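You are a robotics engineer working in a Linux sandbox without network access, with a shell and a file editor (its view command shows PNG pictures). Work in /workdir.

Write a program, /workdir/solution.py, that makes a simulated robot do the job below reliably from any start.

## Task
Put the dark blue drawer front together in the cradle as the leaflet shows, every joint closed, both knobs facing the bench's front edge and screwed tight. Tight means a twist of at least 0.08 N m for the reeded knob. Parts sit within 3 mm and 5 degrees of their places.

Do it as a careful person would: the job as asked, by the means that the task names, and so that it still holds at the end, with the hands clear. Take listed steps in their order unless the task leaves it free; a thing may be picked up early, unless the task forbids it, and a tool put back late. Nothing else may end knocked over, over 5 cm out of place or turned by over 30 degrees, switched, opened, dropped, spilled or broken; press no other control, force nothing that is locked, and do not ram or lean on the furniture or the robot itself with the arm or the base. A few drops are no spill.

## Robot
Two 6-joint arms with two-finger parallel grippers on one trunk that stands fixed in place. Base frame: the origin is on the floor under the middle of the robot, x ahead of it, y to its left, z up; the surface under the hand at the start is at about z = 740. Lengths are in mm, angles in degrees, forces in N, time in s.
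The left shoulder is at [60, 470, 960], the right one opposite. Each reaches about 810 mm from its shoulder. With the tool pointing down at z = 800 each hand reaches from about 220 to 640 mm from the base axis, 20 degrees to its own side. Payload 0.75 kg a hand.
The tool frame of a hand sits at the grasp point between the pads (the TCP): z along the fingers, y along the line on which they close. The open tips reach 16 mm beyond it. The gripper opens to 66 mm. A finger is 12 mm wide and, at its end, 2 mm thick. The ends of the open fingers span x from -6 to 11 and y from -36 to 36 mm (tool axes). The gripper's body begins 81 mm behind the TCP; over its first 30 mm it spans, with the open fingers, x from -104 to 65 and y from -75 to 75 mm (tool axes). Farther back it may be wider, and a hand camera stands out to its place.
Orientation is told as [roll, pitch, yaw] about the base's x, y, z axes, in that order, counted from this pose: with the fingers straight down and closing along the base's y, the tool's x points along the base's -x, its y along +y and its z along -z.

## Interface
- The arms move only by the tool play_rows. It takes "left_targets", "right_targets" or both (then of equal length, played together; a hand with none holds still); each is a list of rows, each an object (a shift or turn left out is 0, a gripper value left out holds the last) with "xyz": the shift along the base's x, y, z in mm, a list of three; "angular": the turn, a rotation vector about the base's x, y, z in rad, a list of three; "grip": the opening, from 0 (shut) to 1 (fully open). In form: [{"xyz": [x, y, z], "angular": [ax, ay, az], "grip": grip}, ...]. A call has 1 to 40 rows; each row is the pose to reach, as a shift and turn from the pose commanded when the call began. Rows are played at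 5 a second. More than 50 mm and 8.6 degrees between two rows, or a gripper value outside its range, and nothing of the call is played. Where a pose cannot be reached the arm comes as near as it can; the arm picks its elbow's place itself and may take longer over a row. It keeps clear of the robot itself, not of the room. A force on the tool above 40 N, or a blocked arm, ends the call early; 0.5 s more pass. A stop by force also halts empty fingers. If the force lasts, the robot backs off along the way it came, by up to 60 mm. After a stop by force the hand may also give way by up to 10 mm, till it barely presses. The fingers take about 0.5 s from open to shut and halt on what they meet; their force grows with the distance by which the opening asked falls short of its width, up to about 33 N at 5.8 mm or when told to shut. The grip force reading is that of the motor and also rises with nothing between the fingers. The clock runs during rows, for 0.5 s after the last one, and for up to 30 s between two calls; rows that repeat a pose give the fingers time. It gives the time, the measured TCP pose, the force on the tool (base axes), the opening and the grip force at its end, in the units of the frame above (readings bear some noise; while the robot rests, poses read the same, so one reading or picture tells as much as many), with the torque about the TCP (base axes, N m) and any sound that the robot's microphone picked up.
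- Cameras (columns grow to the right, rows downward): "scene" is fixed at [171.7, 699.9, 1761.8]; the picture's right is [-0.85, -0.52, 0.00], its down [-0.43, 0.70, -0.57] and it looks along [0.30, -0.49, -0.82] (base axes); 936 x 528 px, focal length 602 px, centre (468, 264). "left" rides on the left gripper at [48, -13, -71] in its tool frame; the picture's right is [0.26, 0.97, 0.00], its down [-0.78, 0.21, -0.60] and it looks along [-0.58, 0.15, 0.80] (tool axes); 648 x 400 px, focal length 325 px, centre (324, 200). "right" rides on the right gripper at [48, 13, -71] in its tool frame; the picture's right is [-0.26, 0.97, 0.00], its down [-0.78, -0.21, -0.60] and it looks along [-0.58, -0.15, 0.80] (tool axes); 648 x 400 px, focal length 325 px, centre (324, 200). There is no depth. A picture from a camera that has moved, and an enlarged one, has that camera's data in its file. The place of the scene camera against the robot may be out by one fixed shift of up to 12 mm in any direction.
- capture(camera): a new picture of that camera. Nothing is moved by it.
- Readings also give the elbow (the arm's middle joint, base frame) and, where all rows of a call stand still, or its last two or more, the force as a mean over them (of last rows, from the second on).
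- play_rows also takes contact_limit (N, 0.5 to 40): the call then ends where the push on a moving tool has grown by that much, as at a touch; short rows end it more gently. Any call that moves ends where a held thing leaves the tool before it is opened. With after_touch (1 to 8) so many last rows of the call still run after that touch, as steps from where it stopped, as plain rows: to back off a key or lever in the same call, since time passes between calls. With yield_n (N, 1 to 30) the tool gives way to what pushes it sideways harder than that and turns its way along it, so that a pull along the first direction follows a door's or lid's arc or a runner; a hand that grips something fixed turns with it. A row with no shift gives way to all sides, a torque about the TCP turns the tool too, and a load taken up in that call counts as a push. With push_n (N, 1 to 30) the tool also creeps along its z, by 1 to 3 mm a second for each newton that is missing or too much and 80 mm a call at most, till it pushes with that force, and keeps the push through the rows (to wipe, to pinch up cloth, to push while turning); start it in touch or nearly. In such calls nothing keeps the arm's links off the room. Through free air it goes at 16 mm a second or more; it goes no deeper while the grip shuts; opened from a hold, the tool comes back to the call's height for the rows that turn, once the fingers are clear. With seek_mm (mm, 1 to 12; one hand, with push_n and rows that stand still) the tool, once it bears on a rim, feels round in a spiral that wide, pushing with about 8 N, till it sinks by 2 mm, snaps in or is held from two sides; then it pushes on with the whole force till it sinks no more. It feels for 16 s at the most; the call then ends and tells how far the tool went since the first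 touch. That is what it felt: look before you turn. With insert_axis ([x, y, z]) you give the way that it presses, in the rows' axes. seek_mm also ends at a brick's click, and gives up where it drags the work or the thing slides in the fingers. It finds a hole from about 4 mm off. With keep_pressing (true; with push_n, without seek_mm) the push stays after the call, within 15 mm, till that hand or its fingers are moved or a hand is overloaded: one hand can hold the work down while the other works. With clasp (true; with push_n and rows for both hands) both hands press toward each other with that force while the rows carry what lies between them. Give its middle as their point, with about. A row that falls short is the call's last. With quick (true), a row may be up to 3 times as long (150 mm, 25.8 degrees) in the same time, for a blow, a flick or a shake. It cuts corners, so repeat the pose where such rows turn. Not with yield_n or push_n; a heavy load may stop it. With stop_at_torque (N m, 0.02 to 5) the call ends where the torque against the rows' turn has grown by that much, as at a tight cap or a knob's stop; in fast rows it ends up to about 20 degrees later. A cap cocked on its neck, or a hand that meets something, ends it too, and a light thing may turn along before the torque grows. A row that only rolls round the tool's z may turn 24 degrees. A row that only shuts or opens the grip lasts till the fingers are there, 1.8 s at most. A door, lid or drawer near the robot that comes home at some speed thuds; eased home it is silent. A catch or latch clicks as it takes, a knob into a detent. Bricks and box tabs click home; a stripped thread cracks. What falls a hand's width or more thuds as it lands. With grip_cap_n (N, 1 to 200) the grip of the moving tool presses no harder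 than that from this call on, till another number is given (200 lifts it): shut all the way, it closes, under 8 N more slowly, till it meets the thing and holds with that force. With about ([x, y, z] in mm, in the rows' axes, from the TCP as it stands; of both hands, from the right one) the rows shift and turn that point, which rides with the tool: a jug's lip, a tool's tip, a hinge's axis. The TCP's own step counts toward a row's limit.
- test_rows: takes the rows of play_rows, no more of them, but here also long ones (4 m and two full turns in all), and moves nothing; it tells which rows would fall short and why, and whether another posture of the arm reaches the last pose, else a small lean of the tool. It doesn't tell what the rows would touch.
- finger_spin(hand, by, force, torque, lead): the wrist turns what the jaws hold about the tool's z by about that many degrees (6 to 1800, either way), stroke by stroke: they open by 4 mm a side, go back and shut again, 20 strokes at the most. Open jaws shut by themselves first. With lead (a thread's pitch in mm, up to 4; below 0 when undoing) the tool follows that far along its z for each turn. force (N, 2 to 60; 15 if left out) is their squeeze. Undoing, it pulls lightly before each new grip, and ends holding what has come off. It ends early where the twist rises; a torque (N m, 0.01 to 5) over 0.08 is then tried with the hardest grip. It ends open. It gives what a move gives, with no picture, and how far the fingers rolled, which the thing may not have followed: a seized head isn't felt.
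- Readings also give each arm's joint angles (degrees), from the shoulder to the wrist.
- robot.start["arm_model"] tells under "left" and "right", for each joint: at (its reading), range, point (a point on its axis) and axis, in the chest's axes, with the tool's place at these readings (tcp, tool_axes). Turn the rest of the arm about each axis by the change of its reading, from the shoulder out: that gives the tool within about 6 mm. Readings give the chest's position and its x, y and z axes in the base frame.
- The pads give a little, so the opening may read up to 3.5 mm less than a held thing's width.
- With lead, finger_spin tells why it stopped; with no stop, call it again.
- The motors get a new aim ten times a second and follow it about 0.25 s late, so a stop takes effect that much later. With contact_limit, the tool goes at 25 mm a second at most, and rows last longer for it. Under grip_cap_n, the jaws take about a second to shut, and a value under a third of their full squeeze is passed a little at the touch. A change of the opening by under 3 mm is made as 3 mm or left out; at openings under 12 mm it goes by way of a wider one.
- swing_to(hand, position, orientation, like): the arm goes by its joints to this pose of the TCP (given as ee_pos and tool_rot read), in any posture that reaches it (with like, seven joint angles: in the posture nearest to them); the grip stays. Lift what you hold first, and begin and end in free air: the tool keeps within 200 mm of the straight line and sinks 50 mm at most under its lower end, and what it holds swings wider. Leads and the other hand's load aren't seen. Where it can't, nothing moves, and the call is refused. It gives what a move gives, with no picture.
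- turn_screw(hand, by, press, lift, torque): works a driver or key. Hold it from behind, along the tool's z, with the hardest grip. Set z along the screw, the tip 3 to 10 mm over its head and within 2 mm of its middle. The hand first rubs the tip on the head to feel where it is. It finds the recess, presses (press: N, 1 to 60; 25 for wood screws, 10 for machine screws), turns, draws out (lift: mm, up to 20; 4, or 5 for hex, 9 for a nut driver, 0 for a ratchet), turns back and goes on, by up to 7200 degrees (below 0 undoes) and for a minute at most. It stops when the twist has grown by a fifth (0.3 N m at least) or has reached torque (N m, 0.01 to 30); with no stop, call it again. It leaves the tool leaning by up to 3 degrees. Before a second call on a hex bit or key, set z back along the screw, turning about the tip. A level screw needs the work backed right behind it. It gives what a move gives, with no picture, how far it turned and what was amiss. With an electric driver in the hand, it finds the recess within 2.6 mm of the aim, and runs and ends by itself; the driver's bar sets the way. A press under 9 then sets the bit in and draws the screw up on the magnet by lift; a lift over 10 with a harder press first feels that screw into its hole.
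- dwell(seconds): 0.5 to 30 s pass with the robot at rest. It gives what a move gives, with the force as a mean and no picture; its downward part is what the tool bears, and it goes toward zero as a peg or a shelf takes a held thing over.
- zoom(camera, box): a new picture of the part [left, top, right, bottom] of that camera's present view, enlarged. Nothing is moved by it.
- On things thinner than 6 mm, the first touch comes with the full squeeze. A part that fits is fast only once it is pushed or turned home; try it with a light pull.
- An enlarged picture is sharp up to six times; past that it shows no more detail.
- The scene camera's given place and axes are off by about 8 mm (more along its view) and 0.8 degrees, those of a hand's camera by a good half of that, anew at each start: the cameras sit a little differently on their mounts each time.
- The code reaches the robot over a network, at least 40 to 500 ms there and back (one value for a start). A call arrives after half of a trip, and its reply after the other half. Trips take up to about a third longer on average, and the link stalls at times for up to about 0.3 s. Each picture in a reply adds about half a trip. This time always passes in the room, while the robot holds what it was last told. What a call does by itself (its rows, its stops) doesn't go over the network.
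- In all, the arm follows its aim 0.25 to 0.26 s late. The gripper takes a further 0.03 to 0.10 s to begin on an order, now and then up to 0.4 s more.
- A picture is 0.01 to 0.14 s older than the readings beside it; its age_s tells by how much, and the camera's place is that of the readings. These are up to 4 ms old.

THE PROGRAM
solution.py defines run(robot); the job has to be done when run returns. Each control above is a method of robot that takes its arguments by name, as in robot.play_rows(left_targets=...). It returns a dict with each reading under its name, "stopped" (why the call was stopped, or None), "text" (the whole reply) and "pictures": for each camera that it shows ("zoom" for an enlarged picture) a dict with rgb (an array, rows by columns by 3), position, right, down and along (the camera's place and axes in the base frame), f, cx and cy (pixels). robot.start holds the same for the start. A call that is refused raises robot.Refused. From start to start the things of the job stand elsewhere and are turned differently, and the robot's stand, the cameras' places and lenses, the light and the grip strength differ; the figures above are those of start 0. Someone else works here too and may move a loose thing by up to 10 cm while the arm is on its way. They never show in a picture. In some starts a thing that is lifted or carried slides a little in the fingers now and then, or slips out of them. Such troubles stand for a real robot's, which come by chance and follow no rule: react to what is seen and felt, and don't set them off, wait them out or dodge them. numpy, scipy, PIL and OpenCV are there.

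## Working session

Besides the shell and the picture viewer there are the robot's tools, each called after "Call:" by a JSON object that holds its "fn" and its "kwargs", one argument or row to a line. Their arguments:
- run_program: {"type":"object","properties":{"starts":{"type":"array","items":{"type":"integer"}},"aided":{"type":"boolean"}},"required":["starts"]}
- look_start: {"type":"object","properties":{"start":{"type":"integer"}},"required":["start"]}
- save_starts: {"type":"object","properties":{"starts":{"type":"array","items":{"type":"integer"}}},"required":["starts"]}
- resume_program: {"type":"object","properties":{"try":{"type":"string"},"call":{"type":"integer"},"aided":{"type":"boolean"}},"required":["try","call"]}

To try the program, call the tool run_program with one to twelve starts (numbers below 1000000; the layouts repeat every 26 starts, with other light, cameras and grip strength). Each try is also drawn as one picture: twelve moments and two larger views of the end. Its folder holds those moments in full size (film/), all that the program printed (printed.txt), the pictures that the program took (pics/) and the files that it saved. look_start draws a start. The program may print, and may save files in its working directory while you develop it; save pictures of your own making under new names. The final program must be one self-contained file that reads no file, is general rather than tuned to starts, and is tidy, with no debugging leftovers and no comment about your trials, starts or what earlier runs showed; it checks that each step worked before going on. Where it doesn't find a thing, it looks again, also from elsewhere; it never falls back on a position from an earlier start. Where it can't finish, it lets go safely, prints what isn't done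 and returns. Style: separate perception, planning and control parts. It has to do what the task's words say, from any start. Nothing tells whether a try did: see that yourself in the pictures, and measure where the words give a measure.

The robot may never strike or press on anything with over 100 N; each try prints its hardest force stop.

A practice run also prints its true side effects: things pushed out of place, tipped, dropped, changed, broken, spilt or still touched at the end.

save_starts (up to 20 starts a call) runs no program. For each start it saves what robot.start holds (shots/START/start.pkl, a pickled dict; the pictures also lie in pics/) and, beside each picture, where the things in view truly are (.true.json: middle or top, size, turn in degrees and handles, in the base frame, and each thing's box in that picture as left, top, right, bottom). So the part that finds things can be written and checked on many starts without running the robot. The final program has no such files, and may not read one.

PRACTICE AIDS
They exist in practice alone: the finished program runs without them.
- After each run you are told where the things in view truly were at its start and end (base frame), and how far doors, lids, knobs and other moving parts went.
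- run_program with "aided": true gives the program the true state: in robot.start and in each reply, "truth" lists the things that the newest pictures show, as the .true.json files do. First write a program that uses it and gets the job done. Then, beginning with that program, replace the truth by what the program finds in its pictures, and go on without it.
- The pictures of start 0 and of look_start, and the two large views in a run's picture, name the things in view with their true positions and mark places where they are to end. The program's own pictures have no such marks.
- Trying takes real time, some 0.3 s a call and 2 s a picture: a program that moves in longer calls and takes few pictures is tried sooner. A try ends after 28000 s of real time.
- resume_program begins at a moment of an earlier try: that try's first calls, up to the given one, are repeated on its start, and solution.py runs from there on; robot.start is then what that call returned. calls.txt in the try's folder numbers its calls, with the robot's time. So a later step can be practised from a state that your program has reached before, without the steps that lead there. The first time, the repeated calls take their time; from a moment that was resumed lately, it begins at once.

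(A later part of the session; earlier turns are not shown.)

```bash
cd /workdir && ls && cmp solution.py dev_031/solution_final.py && echo same && wc -l dev/*.py && diff -r dev dev_031 | head
```

```text
b.sh
br.sh
dev
dev_018
dev_019
dev_020
dev_022
dev_026
dev_028
dev_029
dev_030
dev_031
exp
lg.sh
mont.py
pics
reg.sh
runs
shots
solution.py
start0
same
   265 dev/a_geom.py
   128 dev/b_parts.py
   183 dev/c_edges.py
   303 dev/d_belief.py
   185 dev/e_search.py
   489 dev/f_scene.py
   672 dev/g_plan.py
   160 dev/h_drive.py
   243 dev/i_hands.py
   417 dev/j_skills.py
   203 dev/k_job.py
   187 dev/y_debug.py
     8 dev/z_run.py
  3443 total
Only in dev_031: solution_final.py
```

```bash
cd /workdir && cat dev/e_search.py
```

```text
# ======================================================================================
# Perception: finding things anywhere on the bench
# ======================================================================================


def silhouette(picture, camera, placed):
    """A mask of the pixels that some (pose, shape) pairs cover."""
    mask = np.zeros(picture.size[::-1], np.uint8)
    for T, shape in placed:
        for solid in shape.solids:
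            points = apply(inverse(camera) @ T, solid.points)
            a, b = points[solid.edges[:, 0]], points[solid.edges[:, 1]]
            cut = (a[:, 2] < 20) != (b[:, 2] < 20)
            share = (20 - a[cut, 2:]) / (b[cut, 2:] - a[cut, 2:])
            points = np.vstack([points[points[:, 2] >= 20], a[cut] + share * (b[cut] - a[cut])])
            if len(points) > 2:
                pixels = np.clip(picture.pixels(np.eye(4), points)[0], -30000, 30000).astype(np.int32)
                cv2.fillConvexPoly(mask, cv2.convexHull(pixels), 1)
    return mask


class BenchMap:
    """Some pictures laid over the bench: at a chosen height, where it shows paint, wood, brass or paper."""

    CELL = 3.0
    XS, YS = np.arange(BENCH_FRONT - 30, 830, CELL), np.arange(-780, 820, CELL)

    def __init__(self, sights):
        """Each sight is a picture, its camera's pose and the mask of what hides the bench in it."""
        self.layers, self.maps = [], {}
        grid = self._grid(BENCH_Z)[15::6, ::6]
        for picture, camera, hidden in sights:
            free = 1 - cv2.dilate(hidden, np.ones((7, 7), np.uint8))
            pixels, depth = picture.pixels(camera, grid)
            pixels = pixels[picture.shows(pixels) & (depth > 0)].astype(int)
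            pixels = pixels[free[pixels[:, 1], pixels[:, 0]] > 0]
            if len(pixels) > 5:
                colours = self._colours(picture.channels, picture.channels[pixels[:, 1], pixels[:, 0]])
                self.layers.append((picture, camera, colours * free[..., None]))

    @staticmethod
    def _colours(channels, samples):
        bench = np.median(samples[samples[:, 0] >= np.median(samples[:, 0])], axis=0)
        light = channels[..., 0] / bench[0]
        warmth = channels[..., 1] / (channels[..., 0] + 0.02) - bench[1] / (bench[0] + 0.02)
        green = channels[..., 2] / (channels[..., 0] + 0.02) - bench[2] / (bench[0] + 0.02)
        paint = np.clip((-warmth - 0.1) / 0.1, 0, 1) * (light < 0.8) * (green < 0.15)
        wood = np.clip((warmth - 0.12) / 0.1, 0, 1) * (light > 0.35)
        brass = np.clip((warmth - 0.55) / 0.2, 0, 1) * (light > 0.1)
        paper = np.clip(-warmth / 0.07, 0, 1)
        layers = paint, wood * (1 - brass), np.maximum(brass, 0.6 * wood), paper, np.ones_like(light)
        return np.dstack(layers).astype(np.float32)

    def _grid(self, height):
        xs, ys = np.meshgrid(self.XS, self.YS, indexing="ij")
        return np.stack([xs, ys, np.full(xs.shape, height)], -1)

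    def at(self, height):
        """Maps of the four colours from -1 (not there) through 0 (unseen) to 1."""
        if height not in self.maps:
            grid, total = self._grid(height), 0
            for picture, camera, colours in self.layers:
                pixels, depth = picture.pixels(camera, grid)
                steepness = (camera[2, 3] - height) / np.linalg.norm(grid - camera[:3, 3], axis=-1)
                weight = (depth > 0) * np.maximum(steepness, 0) ** 4 * np.minimum(picture.f / np.abs(depth), 1)
                seen = cv2.remap(colours, pixels.astype(np.float32), None, cv2.INTER_LINEAR)
                total = total + weight[..., None] * seen
            total = total + np.zeros((*grid.shape[:2], 5))
            self.maps[height] = ((2 * total[..., :4] - total[..., 4:]) / (total[..., 4:] + 0.003)).astype(np.float32)
        return self.maps[height]

    def bare(self, footprints):
        """Where the bench was seen with nothing on it or near, or nothing but things with these outlines."""
        colour, known = self.at(BENCH_Z + 10)[..., :3].max(-1), np.zeros((len(self.XS), len(self.YS)), np.uint8)
        for points in footprints:
            cv2.fillConvexPoly(known, cv2.convexHull(self.cells(points)[:, ::-1].astype(np.int32)), 1)
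        near = cv2.dilate(known, np.ones((15, 15), np.uint8)) > 0
        empty = (colour < -0.3) | (near & (colour < 0.3)) | (known > 0)
        return cv2.erode(empty.astype(np.uint8), np.ones((5, 5), np.uint8))

    @classmethod
    def cells(cls, points):
        return ((points[:, :2] - (cls.XS[0], cls.YS[0])) / cls.CELL).astype(int)

    def leaflet(self):
        """The pose of the leaflet's lower edge at which its sheet covers the most paper; None if too little shows."""
        def marks(places):
            turn, scores = places[:, 2:] * DEG, 0
            points = np.dstack([places[:, :1] + np.cos(turn) * x - np.sin(turn) * y,
                                places[:, 1:2] + np.sin(turn) * x + np.cos(turn) * y, 0 * turn + z + BENCH_Z])
            for picture, camera, colours in self.layers:
                pixels, depth = picture.pixels(camera, points.astype(np.float32))
                paper = cv2.blur(colours[..., 3] - 0.35 * colours[..., 4], (7, 7))
                seen = cv2.remap(paper, pixels.astype(np.float32), None, cv2.INTER_LINEAR)
                scores = scores + (seen * (depth > 0)) @ weights
            return scores

        grid = np.array(list(itertools.product([0], np.arange(-250, 251, 25) * 1.0, np.arange(-37, 335, 24.7))))
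        inside = (np.abs(grid[:, 1]) < SHEET[0] / 2) & (np.abs(grid[:, 2] - SHEET[1] / 2) < SHEET[1] / 2)
        (x, y, z), weights = SHEET_LEAN @ grid.T, np.where(inside, 1, -1) / inside.sum()
        places = np.array(list(itertools.product(range(480, 860, 30), range(-690, 700, 45), range(-30, 31, 12))), float)
        for scale in (1, 0.5, 0.25, 0.12):
            best = places[np.argsort(-marks(places))[:4]]
            places = np.vstack([place + scale * np.array([15, 22, 6]) * (np.indices((3, 3, 3)).reshape(3, -1).T - 1)
                                for place in best])
        scores = marks(places)
        x, y, turn = places[scores.argmax()]
        return pose(rot_z(turn * DEG) @ SHEET_LEAN, (x, y, BENCH_Z)) if scores.max() > 0.35 else None

    def match(self, pattern, count):
        """The best few (score, pose) pairs of a pattern."""
        values = self.at(pattern.height)[..., pattern.colour]
        rows, columns = np.nonzero(cv2.erode(values, np.ones((3, 3))) > 0.3)
        if not len(rows):
            return []
        border = pattern.reach // 2
        top, left = max(rows.min() - border, 0), max(columns.min() - border, 0)
        values = values[top:rows.max() + border + 1, left:columns.max() + border + 1]
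        scores = np.array([cv2.filter2D(values, -1, kernel, borderType=cv2.BORDER_CONSTANT)
                           for kernel in pattern.kernels])
        best, turn, found = scores.max(0), scores.argmax(0), []
        for _ in range(count):
            i, j = np.unravel_index(best.argmax(), best.shape)
            place = pose(rot_z(pattern.turns[turn[i, j]]), (self.XS[top + i], self.YS[left + j], BENCH_Z))
            found.append((best[i, j], place @ pattern.rest))
            cv2.circle(best, (int(j), int(i)), int(pattern.apart / self.CELL), -1.0, -1)
        return found


class Pattern:
    """What a thing shows from above when it rests in some way: patches of its colour, and a rim without."""

    def __init__(self, kind, attitude, lift, height, colour, patches, turns, apart, least=0.4):
        self.kind, self.colour, self.apart, self.least = kind, colour, apart, least
        self.rest, self.height, self.turns = pose(attitude, lift * EZ), BENCH_Z + height, np.array(turns) * DEG
        radius = max(np.hypot(abs(x) + a / 2 + 12, abs(y) + b / 2 + 12) for x, y, a, b in patches)
        self.reach = int(radius / BenchMap.CELL)
        ticks = np.arange(-self.reach, self.reach + 1) * BenchMap.CELL
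        xs, ys = np.meshgrid(ticks, ticks, indexing="ij")
        self.kernels = [self._kernel(xs * np.cos(t) + ys * np.sin(t), ys * np.cos(t) - xs * np.sin(t), patches)
                        for t in self.turns]

    @staticmethod
    def _kernel(xs, ys, patches):
        def area(x, y, a, b):
            cover = (np.clip((a / 2 - np.abs(xs - x)) / BenchMap.CELL + 0.5, 0, 1)
                     * np.clip((b / 2 - np.abs(ys - y)) / BenchMap.CELL + 0.5, 0, 1))
            return cover / cover.sum()

        kernel = 0
        for x, y, a, b in patches:
            rim = sum(area(x + s * (a / 2 + 6), y, 8, b) + area(x, y + s * (b / 2 + 6), a, 8) for s in (-1, 1))
            kernel = kernel + (area(x, y, a - 2, b - 2) / 2 - rim / 8) / len(patches)
        return kernel.astype(np.float32)


PATTERNS = {
    "cradle": [Pattern(CRADLE, np.eye(3), 0, 34, 1,
                       [(0, s * 190, 60, 20) for s in (-1, 1)]
                       + [(t * 20.5, s * 125, 20, 70) for s in (-1, 1) for t in (-1, 1)],
                       range(-40, 41, 2), 100, 0.15)],
    "rail": [Pattern(RAIL, np.eye(3), 22.5, 45, 0, [(0, 0, 20, 360)], range(-90, 90, 2), 25),
             Pattern(RAIL, FACE_UP, 10, 20, 0, [(0, 0, 45, 360)], range(-90, 90, 2), 40)],
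    "panel": [Pattern(PANEL, FACE_UP, 10, 14, 0, [(0, 0, 118, 130)], range(-90, 90, 4), 80)],
    "upright": [Pattern(MUNTIN, FACE_UP, 10, 20, 0, [(0, 0, 100, 45)], range(-90, 90, 5), 40),
                Pattern(MUNTIN, rot_x(np.pi / 2), 22.5, 45, 0, [(0, 0, 20, 100)], range(-90, 90, 5), 25)],
    "knob": [Pattern(KNOB, FACE_UP, 0, 20, 2, [(0, 0, 26, 26)], (0, 45), 25)],
}


def tumbled(kind, T):
    """The poses in which a part that has fallen would show from above much as it does at T."""
    def on_bench(there):
        return shifted(there, (BENCH_Z - apply(there, kind.shape.points)[:, 2].min()) * EZ)

    if kind is KNOB:
        attitudes = [FACE_UP, FACE_DOWN] + [rot_z(turn * DEG) @ TOPPLED for turn in range(0, 360, 30)]
        return [on_bench(pose(R, apply(T, -16 * EX) + 16 * R[:, 0])) for R in attitudes]
    level = np.flatnonzero(np.abs(T[2, :3]) < 0.5)
    spans = np.ptp(kind.shape.points, axis=0)[level[::-1]]
    rises = sorted(itertools.product((0, -20, 20, -40, 40), repeat=2), key=np.linalg.norm)[1:]
    leans = np.arcsin(np.clip(rises / spans, -0.8, 0.8)) @ np.eye(3)[level]
    return [on_bench(T @ pose(rotation(lean))) for lean in leans] + [shifted(T, lift * EZ) for lift in (20, 40, 57)]
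```

```bash
cd /workdir && cat exp/r4.py && cat exp/r3.py && ls /tmp/sights | wc -l
```

```text
import sys; sys.path.insert(0,'/workdir/exp')
from r3 import *
import collections
def layers(sg):
    out=[]; B=BenchMap([]); grid=B._grid(BENCH_Z)[15::6,::6]
    for picture,camera,hidden in sg:
        free=1-cv2.dilate(hidden,np.ones((7,7),np.uint8))
        px,depth=picture.pixels(camera,grid); px=px[picture.shows(px)&(depth>0)].astype(int); px=px[free[px[:,1],px[:,0]]>0]
        if len(px)>5:
            ch=picture.channels; samples=ch[px[:,1],px[:,0]]; bench=np.median(samples[samples[:,0]>=np.median(samples[:,0])],axis=0)
            out.append((picture,camera,ch[...,0]/bench[0],ch[...,1]/(ch[...,0]+0.02)-bench[1]/(bench[0]+0.02),free))
    return out
def est(L,fn):
    maps=[(p,c,cv2.blur((fn(l,w)*free).astype(np.float32),(7,7))) for p,c,l,w,free in L]
    def marks(places):
        turn,scores=places[:,2:]*DEG,0
        points=np.dstack([places[:,:1]+np.cos(turn)*x-np.sin(turn)*y,places[:,1:2]+np.sin(turn)*x+np.cos(turn)*y,0*turn+z+BENCH_Z])
        for picture,camera,paper in maps:
            px,depth=picture.pixels(camera,points.astype(np.float32))
            scores=scores+(cv2.remap(paper,px.astype(np.float32),None,cv2.INTER_LINEAR)*(depth>0))@weights
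        return scores
    grid=np.array(list(itertools.product([0],np.arange(-250,251,25)*1.0,np.arange(-37,335,24.7))))
    inside=(np.abs(grid[:,1])<SHEET[0]/2)&(np.abs(grid[:,2]-SHEET[1]/2)<SHEET[1]/2)
    (x,y,z),weights=SHEET_LEAN@grid.T,np.where(inside,1,-1)/inside.sum()
    places=np.array(list(itertools.product(range(480,860,30),range(-690,700,45),range(-30,31,12))),float)
    for scale in (1,0.5,0.25,0.12):
        best=places[np.argsort(-marks(places))[:4]]
        places=np.vstack([p+scale*np.array([15,22,6])*(np.indices((3,3,3)).reshape(3,-1).T-1) for p in best])
    s=marks(places); return places[s.argmax()],s.max()
def med(w,k=5): return cv2.medianBlur(w.astype(np.float32),k)
V={'old':lambda l,w:np.clip(-w/0.07,0,1)-0.35,
   'a':lambda l,w:np.clip(-w/0.04,0,1)-0.35,
   'b':lambda l,w:np.clip(-med(w)/0.03,0,1)-0.4,
   'c':lambda l,w:np.clip(-med(w)/0.04,0,1)-0.25,
   'd':lambda l,w:cv2.morphologyEx(np.clip(-med(w)/0.04,0,1),cv2.MORPH_CLOSE,np.ones((15,15),np.uint8))-0.4,
   'e':lambda l,w:cv2.morphologyEx(np.clip(-med(w)/0.05,0,1),cv2.MORPH_CLOSE,np.ones((21,21),np.uint8))-0.35,
   'f':lambda l,w:np.clip(-med(w)/0.02,0,1)-0.4,
}
if __name__=='__main__':
    R=collections.defaultdict(list); c=np.array([(0,-210,0),(0,210,0)])
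    for f in sorted(glob.glob('/tmp/sights/*.pkl')):
        s=int(f.split('start')[1][:-4]); L=layers(sights(f))
        for k,fn in V.items():
            (x,y,t),sc=est(L,fn); R[k].append((s,apply(pose(rot_z(t*DEG),(x,y,740)),c)[:,:2].ravel(),sc))
    for k,rows in R.items():
        E=[]
        for s,p,sc in rows:
            T=true_leaflet(s); ref=apply(T,c)[:,:2].ravel() if T is not None else np.median([q for kk in R for s2,q,_ in R[kk] if s2%26==s%26],axis=0)
            E.append(p-ref)
        E=np.array(E); m=np.abs(E).max(1); o=np.argsort(-m)[:5]
        print(k,'mean',E.mean(0).round(),'sd',E.std(0).round(),'worst',[(rows[i][0],int(m[i])) for i in o],'least score %.2f'%min(r[2] for r in rows))
"""leaflet estimates against the truth"""
import sys; sys.path.insert(0,'/workdir/exp')
from off import *
TL={}
for s in range(26):
    for f in glob.glob(f'/workdir/shots/{s}/pics/*.true.json'):
        for t in json.load(open(f))['things']:
            if t['name']=='leaflet': TL[s]=t
def true_leaflet(s):
    t=TL.get(s%26)
    if not t: return None
    R=rot_z((t['yaw']+90)*DEG); return pose(R@SHEET_LEAN,np.r_[t['centre'][:2],BENCH_Z]-R@(FOOT,0,0))
FOOT=90
def sights(f):
    out=[]
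    for raw,cam,mask in pickle.load(open(f,'rb')):
        p=Picture(raw); p.rgb=raw['rgb']; out.append((p,cam,mask))
    return out
def show(B,Ls,path='/tmp/a.png'):
    ims=[]
    for picture,cam,col in B.layers:
        for im in (np.ascontiguousarray(picture.rgb.copy()),np.dstack([(255*col[...,3]).astype(np.uint8)]*2+[(120*col[...,4]).astype(np.uint8)])):
            for L,c0 in zip(Ls,((255,0,0),(0,200,0))):
                if L is None: continue
                c=apply(L,[(0,-210,0),(0,210,0),(0,210,297),(0,-210,297)]); pts=np.vstack([np.linspace(a,b,30) for a,b in zip(c,np.roll(c,1,0))])
                px,dp=picture.pixels(cam,pts)
                for u in px[dp>0]: cv2.circle(im,tuple(np.clip(u,-5000,5000).astype(int).tolist()),2,c0,-1)
            ims.append(cv2.resize(im,None,fx=220/im.shape[0],fy=220/im.shape[0],interpolation=cv2.INTER_AREA))
    sheet(ims,4,path)
if __name__=='__main__':
    fs=sorted(glob.glob('/tmp/sights/*%s.pkl'%(sys.argv[1] if len(sys.argv)>1 else '')),key=lambda f:int(f.split('start')[1][:-4])%26)
    for f in fs:
        s=int(f.split('start')[1][:-4]); B=BenchMap(sights(f)); t0=time.time(); L=B.leaflet(); T=true_leaflet(s)
        d=''
        if L is not None and T is not None:
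            c=np.array([(0,-210,0),(0,210,0)]); d=((apply(L,c)-apply(T,c))@rot_z(np.arctan2(-T[0,1],T[1,1])))[:,:2].round().ravel()
        print(os.path.basename(f)[:-4],s%26,None if L is None else (L[:2,3].round().tolist(),round(float(np.degrees(np.arctan2(-L[0,1],L[1,1]))),1)),d,'%.1fs'%(time.time()-t0),flush=True)
    if len(fs)==1: show(B,[L,T])
60
```

```bash
cd /workdir && cat dev/g_plan.py
```

```text
# ======================================================================================
# Planning: keeping clear of things
# ======================================================================================

USUAL_LOW = np.array([-95, -52, 30, -163, 18, -165]) * DEG
USUAL_HIGH = np.array([97, 62, 165, 163, 108, 165]) * DEG
STRETCH = np.array([6, 6, 3, 6, 6, 6]) * DEG
LEVERS = np.array([750, 750, 550, 330, 350, 200])
AT_WORK, IN_TRANSIT = np.array([7.0, 0.4, -1.0, 0.0]), np.array([25.0, 18.0, 15.0, 55.0])
RANDOM = np.random.default_rng(0)


def strain(q):
    """A cost that grows from 0 to 1 for each joint that nears an end of its usual range."""
    return (np.clip(1 - np.minimum(q - USUAL_LOW, USUAL_HIGH - q) / (22 * DEG), 0, 1) ** 2).sum()


def joint_path(start, waypoints, stride):
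    """Joint angles for rows that pass some waypoints, with about `stride` mm between them."""
    path = []
    for end in waypoints:
        count = int(np.linalg.norm((end - start) * LEVERS) / stride) + 1
        path += [start + (end - start) * k / count for k in range(1, count + 1)] + [end]
        start = end
    return path


def block_distances(points, blocks):
    """The distance of each point from the nearest of some blocks (axes, centres and half sizes)."""
    axes, centres, halves = blocks
    beyond = np.abs((points - centres[:, None]) @ axes) - halves[:, None]
    outside = np.maximum(beyond, 0)
    return (np.sqrt(np.einsum("bpk,bpk->bp", outside, outside)) + np.minimum(beyond.max(2), 0)).min(0)


def stacked(placed):
    """The blocks of some (pose, blocks) pairs as three arrays."""
    rows = [(T[:3, :3], apply(T, centre), half) for T, blocks in placed for centre, half in blocks]
    return [np.array(column) for column in zip(*rows)]


class Arm:
    """An arm at true joint angles q, with its opening and the kind of thing that it holds at `hold`."""

    LINKS = np.array([(1 - t, t, 0) for t in (0.4, 0.6, 0.8, 1)]
                     + [(0, 1 - t, t) for t in (0.17, 0.33, 0.5, 0.67, 0.83)])
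    LINK_RADIUS, SHOULDER_RADIUS, LEAST_REACH = 48.0, 125.0, 70.0

    def __init__(self, hand, q, shift, opening, kind=None, hold=None):
        self.hand, self.q, self.shift, self.opening, self.kind, self.hold = hand, q, shift, opening, kind, hold
        self.posture = Posture(hand, q)
        self.tool = shifted(self.posture.tool, shift)

    def at(self, q):
        return Arm(self.hand, q, self.shift, self.opening, self.kind, self.hold)

    def reaching(self, tool, slack=0.0):
        """The arm with its tool at this pose, or None if that is out of its usual range."""
        q = joint_angles(self.hand, shifted(tool, -self.shift))
        if q is None or (q < USUAL_LOW - slack).any() or (q > USUAL_HIGH + slack).any():
            return None
        return self.at(q)

    def holding(self, opening, kind=None, hold=None):
        return Arm(self.hand, self.q, self.shift, opening, kind, hold)

    def balls(self):
        """Centres and radii that cover the links, the hand, the fingers and the load, and where these start."""
        joints = np.array([self.posture.shoulder, self.posture.elbow, self.posture.wrist]) + self.shift
        spheres = HAND_SPHERES[self.hand]
        local = [spheres[:, :3]] + [probes + side * self.opening / 2 * EY for side, probes in FINGER_PROBES.items()]
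        centres = np.vstack([self.LINKS @ joints, apply(self.tool, np.vstack(local))])
        starts = [0, len(self.LINKS) + len(spheres), len(centres)]
        load = apply(self.tool @ self.hold, self.kind.probes) if self.kind else [1e4 * (EX + EZ)]
        centres = np.vstack([centres, load])
        radii = np.zeros(len(centres))
        radii[:starts[1]] = np.r_[np.full(len(self.LINKS), self.LINK_RADIUS), spheres[:, 3]]
        return centres, radii, starts

    def from_itself(self):
        """How far the hand and its load are from the robot's own body, and the wrist from being over the shoulder."""
        (centres, radii, starts), posture, links = self.balls, self.posture, len(self.LINKS)
        outer = np.r_[starts[1] - 4:starts[1], starts[2]:len(centres)]
        from_links = (cdist(centres[outer], centres[:links - 1]).min(1) - radii[outer]).min() - self.LINK_RADIUS
        from_shoulder = np.linalg.norm(centres - posture.shoulder, axis=1) - self.SHOULDER_RADIUS
        from_trunk = np.minimum(from_shoulder, centres[:, 0])
        reach = (posture.wrist - posture.shoulder) @ cross(posture.axes[1], EZ)
        return min(from_links, (from_trunk - radii)[links:].min(), reach - self.LEAST_REACH)

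    def from_arm(self, arm):
        """The distance of each of this arm's balls from another arm and its load."""
        centres, radii, starts = arm.balls
        distances = (cdist(self.balls[0], centres[:starts[2]]) - np.maximum(radii[:starts[2]], 4)).min(1)
        distances[:self.balls[2][1]] -= 6
        if arm.kind:
            load = stacked([(arm.tool @ arm.hold, arm.kind.blocks)])
            distances = np.minimum(distances, block_distances(self.balls[0], load))
        return distances


class Room:
    """What stands still round the work: the robot's stand, the bench with its ends, and the leaflet."""

    YS = np.arange(-1000.0, 1001, 20)
    FLOOR = [PLATFORM, (np.array([BENCH_FRONT + 500, 0, BENCH_Z - 50]), np.array([500, 1500, 50]))]

    def __init__(self, middle, leaflet=None, used=None):
        """Where the leaflet isn't known, the bench counts as free only as far back as the points `used` lie on it."""
        self.middle, self.margins = middle, 2
        self.back = np.full(len(self.YS), 520.0 if leaflet is None else 790.0)
        self.placed = [(np.eye(4), self.FLOOR)] + [(leaflet, LEAFLET.blocks)] * (leaflet is not None)
        if leaflet is None and used is not None:
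            aside = np.maximum(np.abs(self.YS[:, None] - used[:, 1]) - 60, 0)
            self.back = np.maximum((used[:, 0] + 15 - 0.5 * aside).max(1), np.median(used[:, 0]) + 60)

    def widen(self):
        """Gives up half of the margin that is kept from the leaflet, or from where it may be; twice at most."""
        if self.margins:
            self.margins, self.back = self.margins - 1, self.back + 10
            self.placed[1:] = [(T @ pose(None, 10 * EX), blocks) for T, blocks in self.placed[1:]]

    def within(self, points):
        """How far some points are from the ends and the back of the free space."""
        x, y, z = points.T
        behind = 0.9 * (np.interp(y, self.YS, self.back) - x) + 0.45 * (z - BENCH_Z)
        return np.minimum(760 - np.abs(y - self.middle), np.maximum(behind, z - 1030))


class Workspace:
    """What the arms must keep clear of: the room, the things and each other."""

    def __init__(self, things, arms, room):
        """things maps each thing that isn't held to its pose."""
        self.things, self.arms, self.room = things, arms, room
        self.blocks = stacked(room.placed + [(T, thing.kind.blocks) for thing, T in things.items()])

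    def with_thing(self, thing, T=None):
        """The same with a thing put elsewhere, or taken away."""
        things = {t: P for t, P in {**self.things, thing: T}.items() if P is not None}
        return Workspace(things, self.arms, self.room)

    def with_arms(self, *arms):
        return Workspace(self.things, arms, self.room)

    def clearance(self, arm):
        """The free distance round an arm's body, its fingers and its load, and how far over the bench the load is."""
        centres, radii, starts = arm.balls
        free = np.minimum(block_distances(centres, self.blocks), self.room.within(centres))
        for near in self.arms:
            if near.hand != arm.hand:
                free = np.minimum(free, arm.from_arm(near))
        clear = np.minimum.reduceat(free - radii, starts)
        clear[0] = min(clear[0], arm.from_itself() + 10)
        return np.r_[clear, centres[starts[2]:, 0].mean() - BENCH_FRONT if arm.kind else np.inf]

    def along(self, arm, tools, need, slack=0.0):
        """The arm at each of some tool poses and its least clearance; None if one is out of reach or too tight."""
        arms = []
        for tool in tools:
            there = arm.reaching(tool, slack)
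            if there is None or arms and np.abs(there.q - arms[-1].q).max() > 2:
                return None
            arms.append(there)
        least = np.full(4, np.inf)
        for step in arms:
            least = np.minimum(least, self.clearance(step))
            if (least < need).any():
                return None
        return arms, least

    def stroke(self, arm):
        """The angles of the last joint between which the hand can roll freely, in the clockwise order."""
        ends, need = [], min(18, self.clearance(arm)[0] - 1)
        for step in np.array([-1, 1]) * SIDE[arm.hand] * 6 * DEG:
            q = arm.q
            while abs(q[5] + step) < 168 * DEG and self.clearance(arm.at(q + step * np.eye(6)[5]))[0] > need:
                q = q + step * np.eye(6)[5]
            ends.append(q[5])
        return ends

    def _share_free(self, arm, start, end, need):
        """The share of a straight move of the joints that is free."""
        length, done, safe = np.abs(end - start) @ LEVERS + 1e-6, 0.0, 0.0
        while True:
            spare = (self.clearance(arm.at(start + done * (end - start))) - need).min()
            if spare < 0:
                return safe
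            if done == 1:
                return 1.0
            safe, done = done, min(1.0, done + max(1.5 * spare, 20) / length)

    def route(self, arm, goal):
        """Joint angles that lead the arm to the goal by free straight moves, or None."""
        need = np.minimum(IN_TRANSIT, np.minimum(self.clearance(arm), self.clearance(arm.at(goal))) - 2)
        if self._share_free(arm, arm.q, goal, need) == 1:
            return [goal]
        routes = itertools.takewhile(bool, (self._detour(arm, goal, need) for _ in range(5 if arm.kind else 2)))
        return min(routes, key=lambda route: self._risk(arm, route), default=None)

    @staticmethod
    def _risk(arm, route):
        """A cost for a route's length, the more so where a load that slips out would fall far or out of reach."""
        x, _, z = np.array([arm.at(q).tool[:3, 3] for q in joint_path(arm.q, route, 50)]).T
        return (1 + np.maximum(np.abs(x - 460) - 100, 0) / 40 + np.maximum(z - 900, 0) / 150).sum()

    def _detour(self, arm, goal, need):
        """A way round what is in between, found by growing a random tree from each end."""
        trees = [[[arm.q]], [[goal]]]
        for count in range(600):
            width = min(0.15 + count / 150, 1) * np.array([0.6, 0.6, 0.6, 1.2, 0.7, 1.5])
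            target = arm.q + RANDOM.random() * (goal - arm.q) + width * (RANDOM.normal(size=6) - (0, 0.6, 0.3, 0, 0, 0))
            target, paths = np.clip(target, USUAL_LOW, USUAL_HIGH), {}
            for k in (count % 2, 1 - count % 2):
                path = min(trees[k], key=lambda nodes: np.abs(nodes[-1] - target) @ LEVERS)
                share = self._share_free(arm, path[-1], target, need)
                if share < 1:
                    share *= 0.8
                target = path[-1] + share * (target - path[-1])
                paths[k] = path + [target]
                if share > 0.05:
                    trees[k].append(paths[k])
            if share == 1:
                return self._shortened(arm, paths[0] + paths[1][-2::-1], need)[1:]
        return None

    def _shortened(self, arm, path, need):
        for _ in range(4):
            k = 1
            while k < len(path) - 1:
                before, after = path[k - 1], path[k + 1]
                eased = (path[k] + (before + after) / 2) / 2
                if self._share_free(arm, before, after, need) == 1:
                    del path[k]
                    continue
                if self._share_free(arm, before, eased, need) == self._share_free(arm, eased, after, need) == 1:
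                    path[k] = eased
                k += 1
        return path


# ======================================================================================
# Planning: grasps
# ======================================================================================


class Grasp:
    """A way to hold a part: the tool's pose in the part's axes, the way in, the part's width there and a cost."""

    squared = None

    def __init__(self, tool, into, width, cost, planned=True):
        self.tool, self.hold, self.into, self.width, self.cost = tool, inverse(tool), into, width, cost
        self.opening, self.planned = min(width + 18, FULL_OPENING), planned

    @property
    def swivels(self):
        """Whether this is a hold on a panel's stud, round which the panel turns easily."""
        return self.width < 6

    def measured(self, hold):
        """The same grasp with the part where it truly sits in the hand."""
        return Grasp(inverse(hold), self.into, self.width, self.cost, False)

    def turned(self, turn):
        """The grasp that a turn of the part's axes makes of this one."""
        return Grasp(turn @ self.tool, turn[:3, :3] @ self.into, self.width, self.cost, self.planned)

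    def askew(self, angle):
        """This grasp with the pads at an angle to the part; as they shut, it becomes the grasp `squared`."""
        spot = self.tool @ pose(None, (3.5, 0, 8))
        grasp = self.turned(spot @ pose(rot_x(angle)) @ inverse(spot))
        grasp.squared, grasp.cost = self, self.cost + 1 + 4 * abs(angle)
        return grasp

    def approach(self, T):
        """The tool's poses on a part at T, and on the way out from there; a level way out soon bends up."""
        way = -T[:3, :3] @ unit(self.into + self.tool[:3, 2])
        level = abs(way[2]) < 0.15 and self.width < 45
        return [shifted(T @ self.tool, by) for by in (0, 20 * way, 22 * way + 45 * EZ if level else 48 * way)]


def pinches(centre, into, closing, room, width, leans, cost=0.0, off_axis=3.5):
    """Grasps on a spot, with fingertips that go `room` beyond it, leaning about the line on which they close."""
    grasps = []
    for flip, lean in itertools.product((-1, 1), {sign * lean * DEG for lean in leans for sign in (-1, 1)}):
        R = rotation(lean * closing) @ axes_from(into, flip * closing)
        beyond = min((room - 5 * abs(np.sin(lean))) / np.cos(lean), 14)
        grasps.append(Grasp(pose(R, centre - R @ (off_axis, 0, 16 - beyond)), into, width, cost + 0.8 * lean ** 2))
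    return grasps


def rail_grasps():
    grasps = []
    for s, y in itertools.product((-1, 1), (0, -28, 28)):
        grasps += pinches(np.array([0, y, s * 9]), -s * EZ, EX, 13, 20, (0, 15, 30, 45), abs(y) / 50)
        grasps += pinches(y * EY, -s * EX, EZ, 7.5, 45, (0, 20, 35), abs(y) / 50)
    return grasps


def upright_grasps():
    grasps = []
    for s in (-1, 1):
        for z in (0, -18, 18):
            grasps += pinches(z * EZ, -s * EX, EY, 7.5, 45, (0, 15, 27, 40), abs(z) / 100)
< truncated lines 308-405 >
... -s * STILE_Y, height)), mortise)
              for hand, s in SIDE.items()]
    muntin = Slot("muntin", MUNTIN, rail, pose(None, height * EZ), mortise)
    panels = [Slot(hand + " panel", PANEL, rail, pose(None, (0, -s * PANEL_Y, height)), {129: EY, 109: EX},
                   [stile, muntin]) for (hand, s), stile in zip(SIDE.items(), stiles)]
    top = Slot("top rail", RAIL, rail, shifted(HALF_TURN_X, 2 * height * EZ), mortise, stiles + [muntin])
    knobs = [Slot(hand + " knob", KNOB, panel, pose(None, -4 * EX), {STUD: EZ}, way=EX, stop=THREAD - 1)
             for hand, panel in zip(SIDE, panels)]
    return [[cradle], [rail], stiles, [muntin], panels, [top], knobs]


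class Option:
    """A way to do something with one hand, and what it costs."""

    def __init__(self, cost, arm, grasp, **details):
        self.cost, self.arm, self.grasp = cost, arm, grasp
        self.__dict__.update(details)


def cheapest(options):
    return min((option for option in options if option), key=lambda option: option.cost, default=None)


def effort(arms, clear):
    """The cost of some postures and of their least clearance."""
    return max(strain(arm.q) for arm in arms) + 1.5 * np.exp(-(clear[0] - AT_WORK[0]) / 12)


class Planner:
    """Chooses hands, grasps and meeting places for one part that is to go into one slot."""

    def __init__(self, space, thing, slot=None, avoid=()):
        self.space, self.arms = space.with_arms(*avoid).with_thing(thing), {arm.hand: arm for arm in space.arms}
        self.thing, self.slot, self.grasps, self.start = thing, slot, GRASPS[thing.family], space.things.get(thing)

    def reach(self, hand, grasp, T, slack=0.0):
        """Going in to the part at T with open fingers, or out again. Fingers that have held it are clear of it."""
        arm, tools = self.arms[hand].holding(grasp.opening), grasp.approach(T)
        if not arm.reaching(tools[0], slack):
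            return None
        space = self.space.with_thing(self.thing, T) if grasp.planned else self.space
        going = space.along(arm, tools, AT_WORK, slack)
        return going and Option(grasp.cost + effort(*going), going[0][-1], grasp, at=going[0][0])

    def pick(self, hand, grasp, T, slack=0.0):
        """Taking the part from where it rests at T."""
        option = self.reach(hand, grasp, T, slack)
        lifting = option and self.space.along(option.at.holding(grasp.width, self.thing.kind, grasp.hold),
                                              [shifted(T @ grasp.tool, 45 * EZ)], AT_WORK, slack)
        if not lifting:
            return None
        option.cost += max(strain(lifting[0][0].q) - strain(option.at.q), 0)
        return option

    def put(self, hand, grasp, slack=0.0):
        """The best way to bring the part home in this grasp; `turn` is the symmetry that it uses."""
        slot, options = self.slot, []
        if slot.kind is KNOB and grasp.tool[0, 2] < np.cos(28 * DEG):
            return None
        arm, base = self.arms[hand].holding(grasp.width, slot.kind, grasp.hold), self.space.things[slot.base.thing]
        poses = [slot.offset, slot.staging(), slot.raised(slot.depth / 2), slot.raised(slot.depth + 12)]
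        poses += [slot.offset @ pose(rot_x(roll)) for roll in slot.rolls]
        for turn in slot.kind.symmetries:
            tools = [base @ T @ turn @ grasp.tool for T in poses]
            going = self.space.along(arm, tools, AT_WORK - (0, 0, np.inf, 0), slack)
            leaving = going and self.reach(hand, grasp, base @ poses[-1 if slot.kind is KNOB else 0] @ turn, slack)
            if leaving:
                options.append(Option(max(effort(*going), leaving.cost - grasp.cost), going[0][1], grasp, turn=turn))
        return cheapest(options)

    def puts(self):
        """The ways to bring the part home, by hand and grasp; stretched if there are no others."""
        for slack in (0, STRETCH / 2) if self.slot else ():
            options = list(filter(None, (self.put(hand, grasp, slack) for hand in SIDE for grasp in self.grasps)))
            if options:
                return {(option.arm.hand, option.grasp): option for option in options}
        return {}

    def picks(self, stretching=True):
        """The ways to take the part from where it is, cheapest first; stretched or askew if there are no others."""
        options = [self.pick(hand, grasp, self.start) for hand in SIDE for grasp in self.grasps]
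        if stretching and not any(options):
            options = [self.pick(hand, grasp.askew(angle * DEG), self.start, STRETCH)
                       for hand in SIDE for grasp in self.grasps for angle in (0, -7, 7, -14, 14)]
        return sorted(filter(None, options), key=lambda option: option.cost)

    def direct(self, picks):
        """The best of some picks after which the same hand can put the part home."""
        return cheapest(Option(pick.cost + self.puts[key].cost, pick.arm, pick.grasp) for pick in picks
                        if (key := (pick.arm.hand, pick.grasp.squared or pick.grasp)) in self.puts)

    def best_pick(self):
        """The pick that leads home best: directly, through the other hand, or else by way of the bench."""
        picks = self.picks()
        options = [self.direct(picks)]
        if not options[0] or options[0].cost > 2:
            for hand in SIDE:
                for pick in [pick for pick in picks if pick.arm.hand == hand][:8]:
                    meeting = self.handover(hand, pick.grasp.squared or pick.grasp, 150)
                    if meeting:
                        options.append(Option(1.5 + pick.cost + meeting.cost, pick.arm, pick.grasp))
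        return cheapest(options) or cheapest(Option(pick.cost + 6, pick.arm, pick.grasp) for pick in picks)

    def handover(self, hand, grasp, tries=700):
        """Where the part, held in this grasp, can pass to the other hand in a grasp that leads home.

        A knob that only this hand can put home passes all the same, to be laid down the right way up.
        """
        takers = [put for (taker, _), put in self.puts.items() if taker != hand]
        if not takers and self.thing.kind is KNOB:
            takers = self.puts.values()
        takers = sorted((put for put in takers if not put.grasp.swivels and self._compatible(hand, grasp, put.grasp)),
                        key=lambda put: put.cost + put.grasp.cost)[:10]
        giver, taker = self.arms[hand].holding(grasp.width, self.thing.kind, grasp.hold), self.arms[other(hand)]
        meetings = []
        for _ in range(tries * bool(takers)):
            R = axes_from(RANDOM.normal((0.3, 0.7 * SIDE[hand], -0.5), 0.4), RANDOM.normal(size=3))
            T = pose(R @ grasp.hold[:3, :3], RANDOM.uniform((335, -110, 860), (470, 110, 1060)))
            first = giver.reaching(T @ grasp.tool)
            for put in takers if first else ():
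                second = taker.reaching(T @ put.grasp.tool)
                if second:
                    cost = put.cost + put.grasp.cost + strain(first.q) + strain(second.q) + (T[2, 3] - 860) / 400
                    meetings.append(Option(cost, first, put.grasp, pose=T))
        for meeting in sorted(meetings, key=lambda option: option.cost)[:60]:
            T, taking = meeting.pose, meeting.grasp
            if (self.space.clearance(meeting.arm) < IN_TRANSIT + 5).any():
                continue
            space = self.space.with_arms(meeting.arm)
            coming = space.along(taker.holding(taking.opening), taking.approach(T), AT_WORK + (3, 4, 0, 0))
            holder = coming and coming[0][0].holding(taking.width)
            if coming and self.space.with_arms(holder).along(giver.holding(grasp.opening), grasp.approach(T), AT_WORK):
                return meeting
        return None

    def _compatible(self, hand, grasp, taking):
        """Whether two hands can be on the part in these grasps at once."""
        def points(hand, grasp):
            tips = [probes + side * grasp.opening / 2 * EY for side, probes in FINGER_PROBES.items()]
            balls = np.vstack([HAND_SPHERES[hand] + (0, 0, 0, 7)] + [np.c_[tip, np.full(len(tip), 7)] for tip in tips])
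            return apply(grasp.tool, balls[:, :3]), balls[:, 3]

        (a, ra), (b, rb) = points(hand, grasp), points(other(hand), taking)
        return (cdist(a, b) - ra[:, None] - rb).min() > 3

    def regrasp(self):
        """A hold on the part, which stands in its slot, in which it can be brought home."""
        options = []
        for (hand, _), put in self.puts.items():
            option = self.reach(hand, put.grasp.turned(put.turn), self.start, 4 * DEG)
            options.append(option and Option(option.cost + put.cost, option.arm, option.grasp))
        return cheapest(options)

    def resting_place(self, hand, grasp, is_bare):
        """Where to lay the part down so that it is out of the way and easy to take; with less care if need be."""
        kind, options = self.thing.kind, []
        others = [column[len(Room.FLOOR):] for column in self.space.blocks]
        for count in range(24000):
            careless = count > 14000
            if careless and options or sum(option.cost < 1.6 + len(options) / 40 for option in options) >= 4:
                break
            attitude = kind.rests[count % len(kind.rests)]
            place = RANDOM.uniform((BENCH_FRONT + 25, -560, 0), (640, 560, 8 * careless))
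            T = pose(rot_z(RANDOM.uniform(-np.pi, np.pi)) @ attitude,
                     place + (0, self.space.room.middle, BENCH_Z - (kind.shape.points @ attitude[2]).min()))
            points = apply(T, kind.probes)
            if not is_bare(points) or block_distances(points, others).min() < (8 if careless else 22):
                continue
            down = self.pick(hand, grasp, T, 8 * DEG * careless)
            if down:
                options.append(Option(down.cost + self.onward_cost(T) + abs(place[1]) / 800, down.arm, grasp, pose=T))
        return cheapest(options)

    def onward_cost(self, T):
        """What it costs to go on with the part from where it rests at T: home if that can be, or else a step nearer."""
        picks = filter(None, (self.pick(*key, T) for key in self.puts or itertools.product(SIDE, self.grasps)))
        onward = (self.direct if self.slot else cheapest)(picks)
        if onward:
            return onward.cost
        ways = {tuple(grasp.into) for _, grasp in self.puts}
        grasps = [grasp for grasp in self.grasps if tuple(grasp.into) in ways]
        return 5 if any(self.pick(hand, grasp, T) for hand in SIDE for grasp in grasps) else 7


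def rail_hold(space, rail, hand, y, avoid=()):
    """How a hand can take hold of the top rail of the front, near a given y."""
    planner = Planner(space, rail, None, avoid)
    options = [option for grasp in STEADYING_GRASPS if (option := planner.reach(hand, grasp, planner.start))]
    for option in options:
        option.cost += abs(option.at.tool[1, 3] - y) / 150
    return cheapest(options)


def screwing(space, slot, rail, cradle):
    """How to screw a slot's knob tight: an option for the hand that turns it, and one for the other on the top rail."""
    panel = slot.base.nominal(cradle)
    planner, turners = Planner(space.with_thing(slot.base.thing, panel), slot.thing), []
    for hand, grasp in itertools.product(SIDE, SCREWING_GRASPS):
        option = planner.reach(hand, grasp, panel @ slot.raised(THREAD / 2), 8 * DEG)
        if option:
            start, end = planner.space.stroke(option.at)
            option.cost += 3 - abs(end - start) + 0.3 * abs(option.at.q[5] - (start + end) / 2)
            option.sweep = [option.at.at(np.r_[option.at.q[:5], roll]) for roll in np.linspace(start, end, 7)]
            turners.append(option)
    plans = []
    for turner in filter(None, (cheapest(option for option in turners if option.arm.hand == hand) for hand in SIDE)):
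        holder = rail_hold(space, rail, other(turner.arm.hand), turner.at.tool[1, 3] + 30, turner.sweep + [turner.arm])
        plans.append((turner.cost + (holder.cost if holder else 6), turner, holder))
    return min(plans, key=lambda plan: plan[0])[1:] if plans else (None, None)


def built(space, slots, cradle):
    """The workspace as it will be when some more slots are filled."""
    for slot in slots:
        if not slot.thing:
            space = space.with_thing(Thing(slot.title, slot.family, slot.kind), slot.nominal(cradle))
    return space


def shut_in(space, thing, slots, cradle):
    """Whether a loose part lies where some slots are, or would be hard to take once they are filled."""
    T = space.things[thing]
    places = stacked([(shifted(slot.nominal(cradle), lift * EZ), slot.kind.blocks)
                      for slot in slots for lift in (0, 30)])
    if block_distances(apply(T, thing.kind.probes), places).min() < 8:
        return True
    later = cheapest(Planner(built(space, slots, cradle), thing).picks(stretching=False))
    if later and later.cost < 1.5:
        return False
    now = cheapest(Planner(space, thing).picks())
    return bool(now) and (not later or later.cost > now.cost + 0.5)


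def obstacles(space, thing):
    """The loose parts without which a part could be taken."""
    T = space.things[thing]
    return [part for part, there in space.things.items() if part is not thing and not part.placed
            and gap(there, T)[0] < 320 and Planner(space.with_thing(part), thing).picks()]


def viewpoint(space, arm, mount, points, hidden, facing=None, across=None, nearest=130, suits=None):
    """A posture from which the arm's camera sees some points.

    hidden(arm, eye) tells the share of them that is hidden. The camera stands within 50 degrees of the
    direction `facing`, and rather at a right angle to the direction `across`; `suits` can rule directions out.
    """
    centre, options = points.mean(0), []
    aim = rot_x(-12 * DEG)
    for _ in range(2500):
        direction, distance = unit(RANDOM.normal(size=3)), nearest * RANDOM.uniform(1, 1.8) ** 2
        direction[2] = abs(direction[2])
        if facing is not None:
            direction = unit(facing + 0.75 * direction)
        camera = pose(axes_from(-direction, RANDOM.normal(size=3)) @ aim, centre + distance * direction)
        there = (not suits or suits(direction)) and arm.reaching(camera @ inverse(mount))
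        if there:
            cost = distance / 200 + strain(there.q) + np.abs(there.q - arm.q) @ LEVERS / 2500
            cost += direction[2] ** 2 + (0 if across is None else 1.5 * (direction @ across) ** 2)
            options.append(Option(cost, there, None, eye=camera[:3, 3]))
    best = None
    for option in sorted(options, key=lambda option: option.cost):
        if best and option.cost > best.cost:
            break
        if (space.clearance(option.arm) > IN_TRANSIT + 3).all():
            option.cost += 4 * hidden(option.arm, option.eye)
            best = cheapest([best, option])
    return best and best.arm
```

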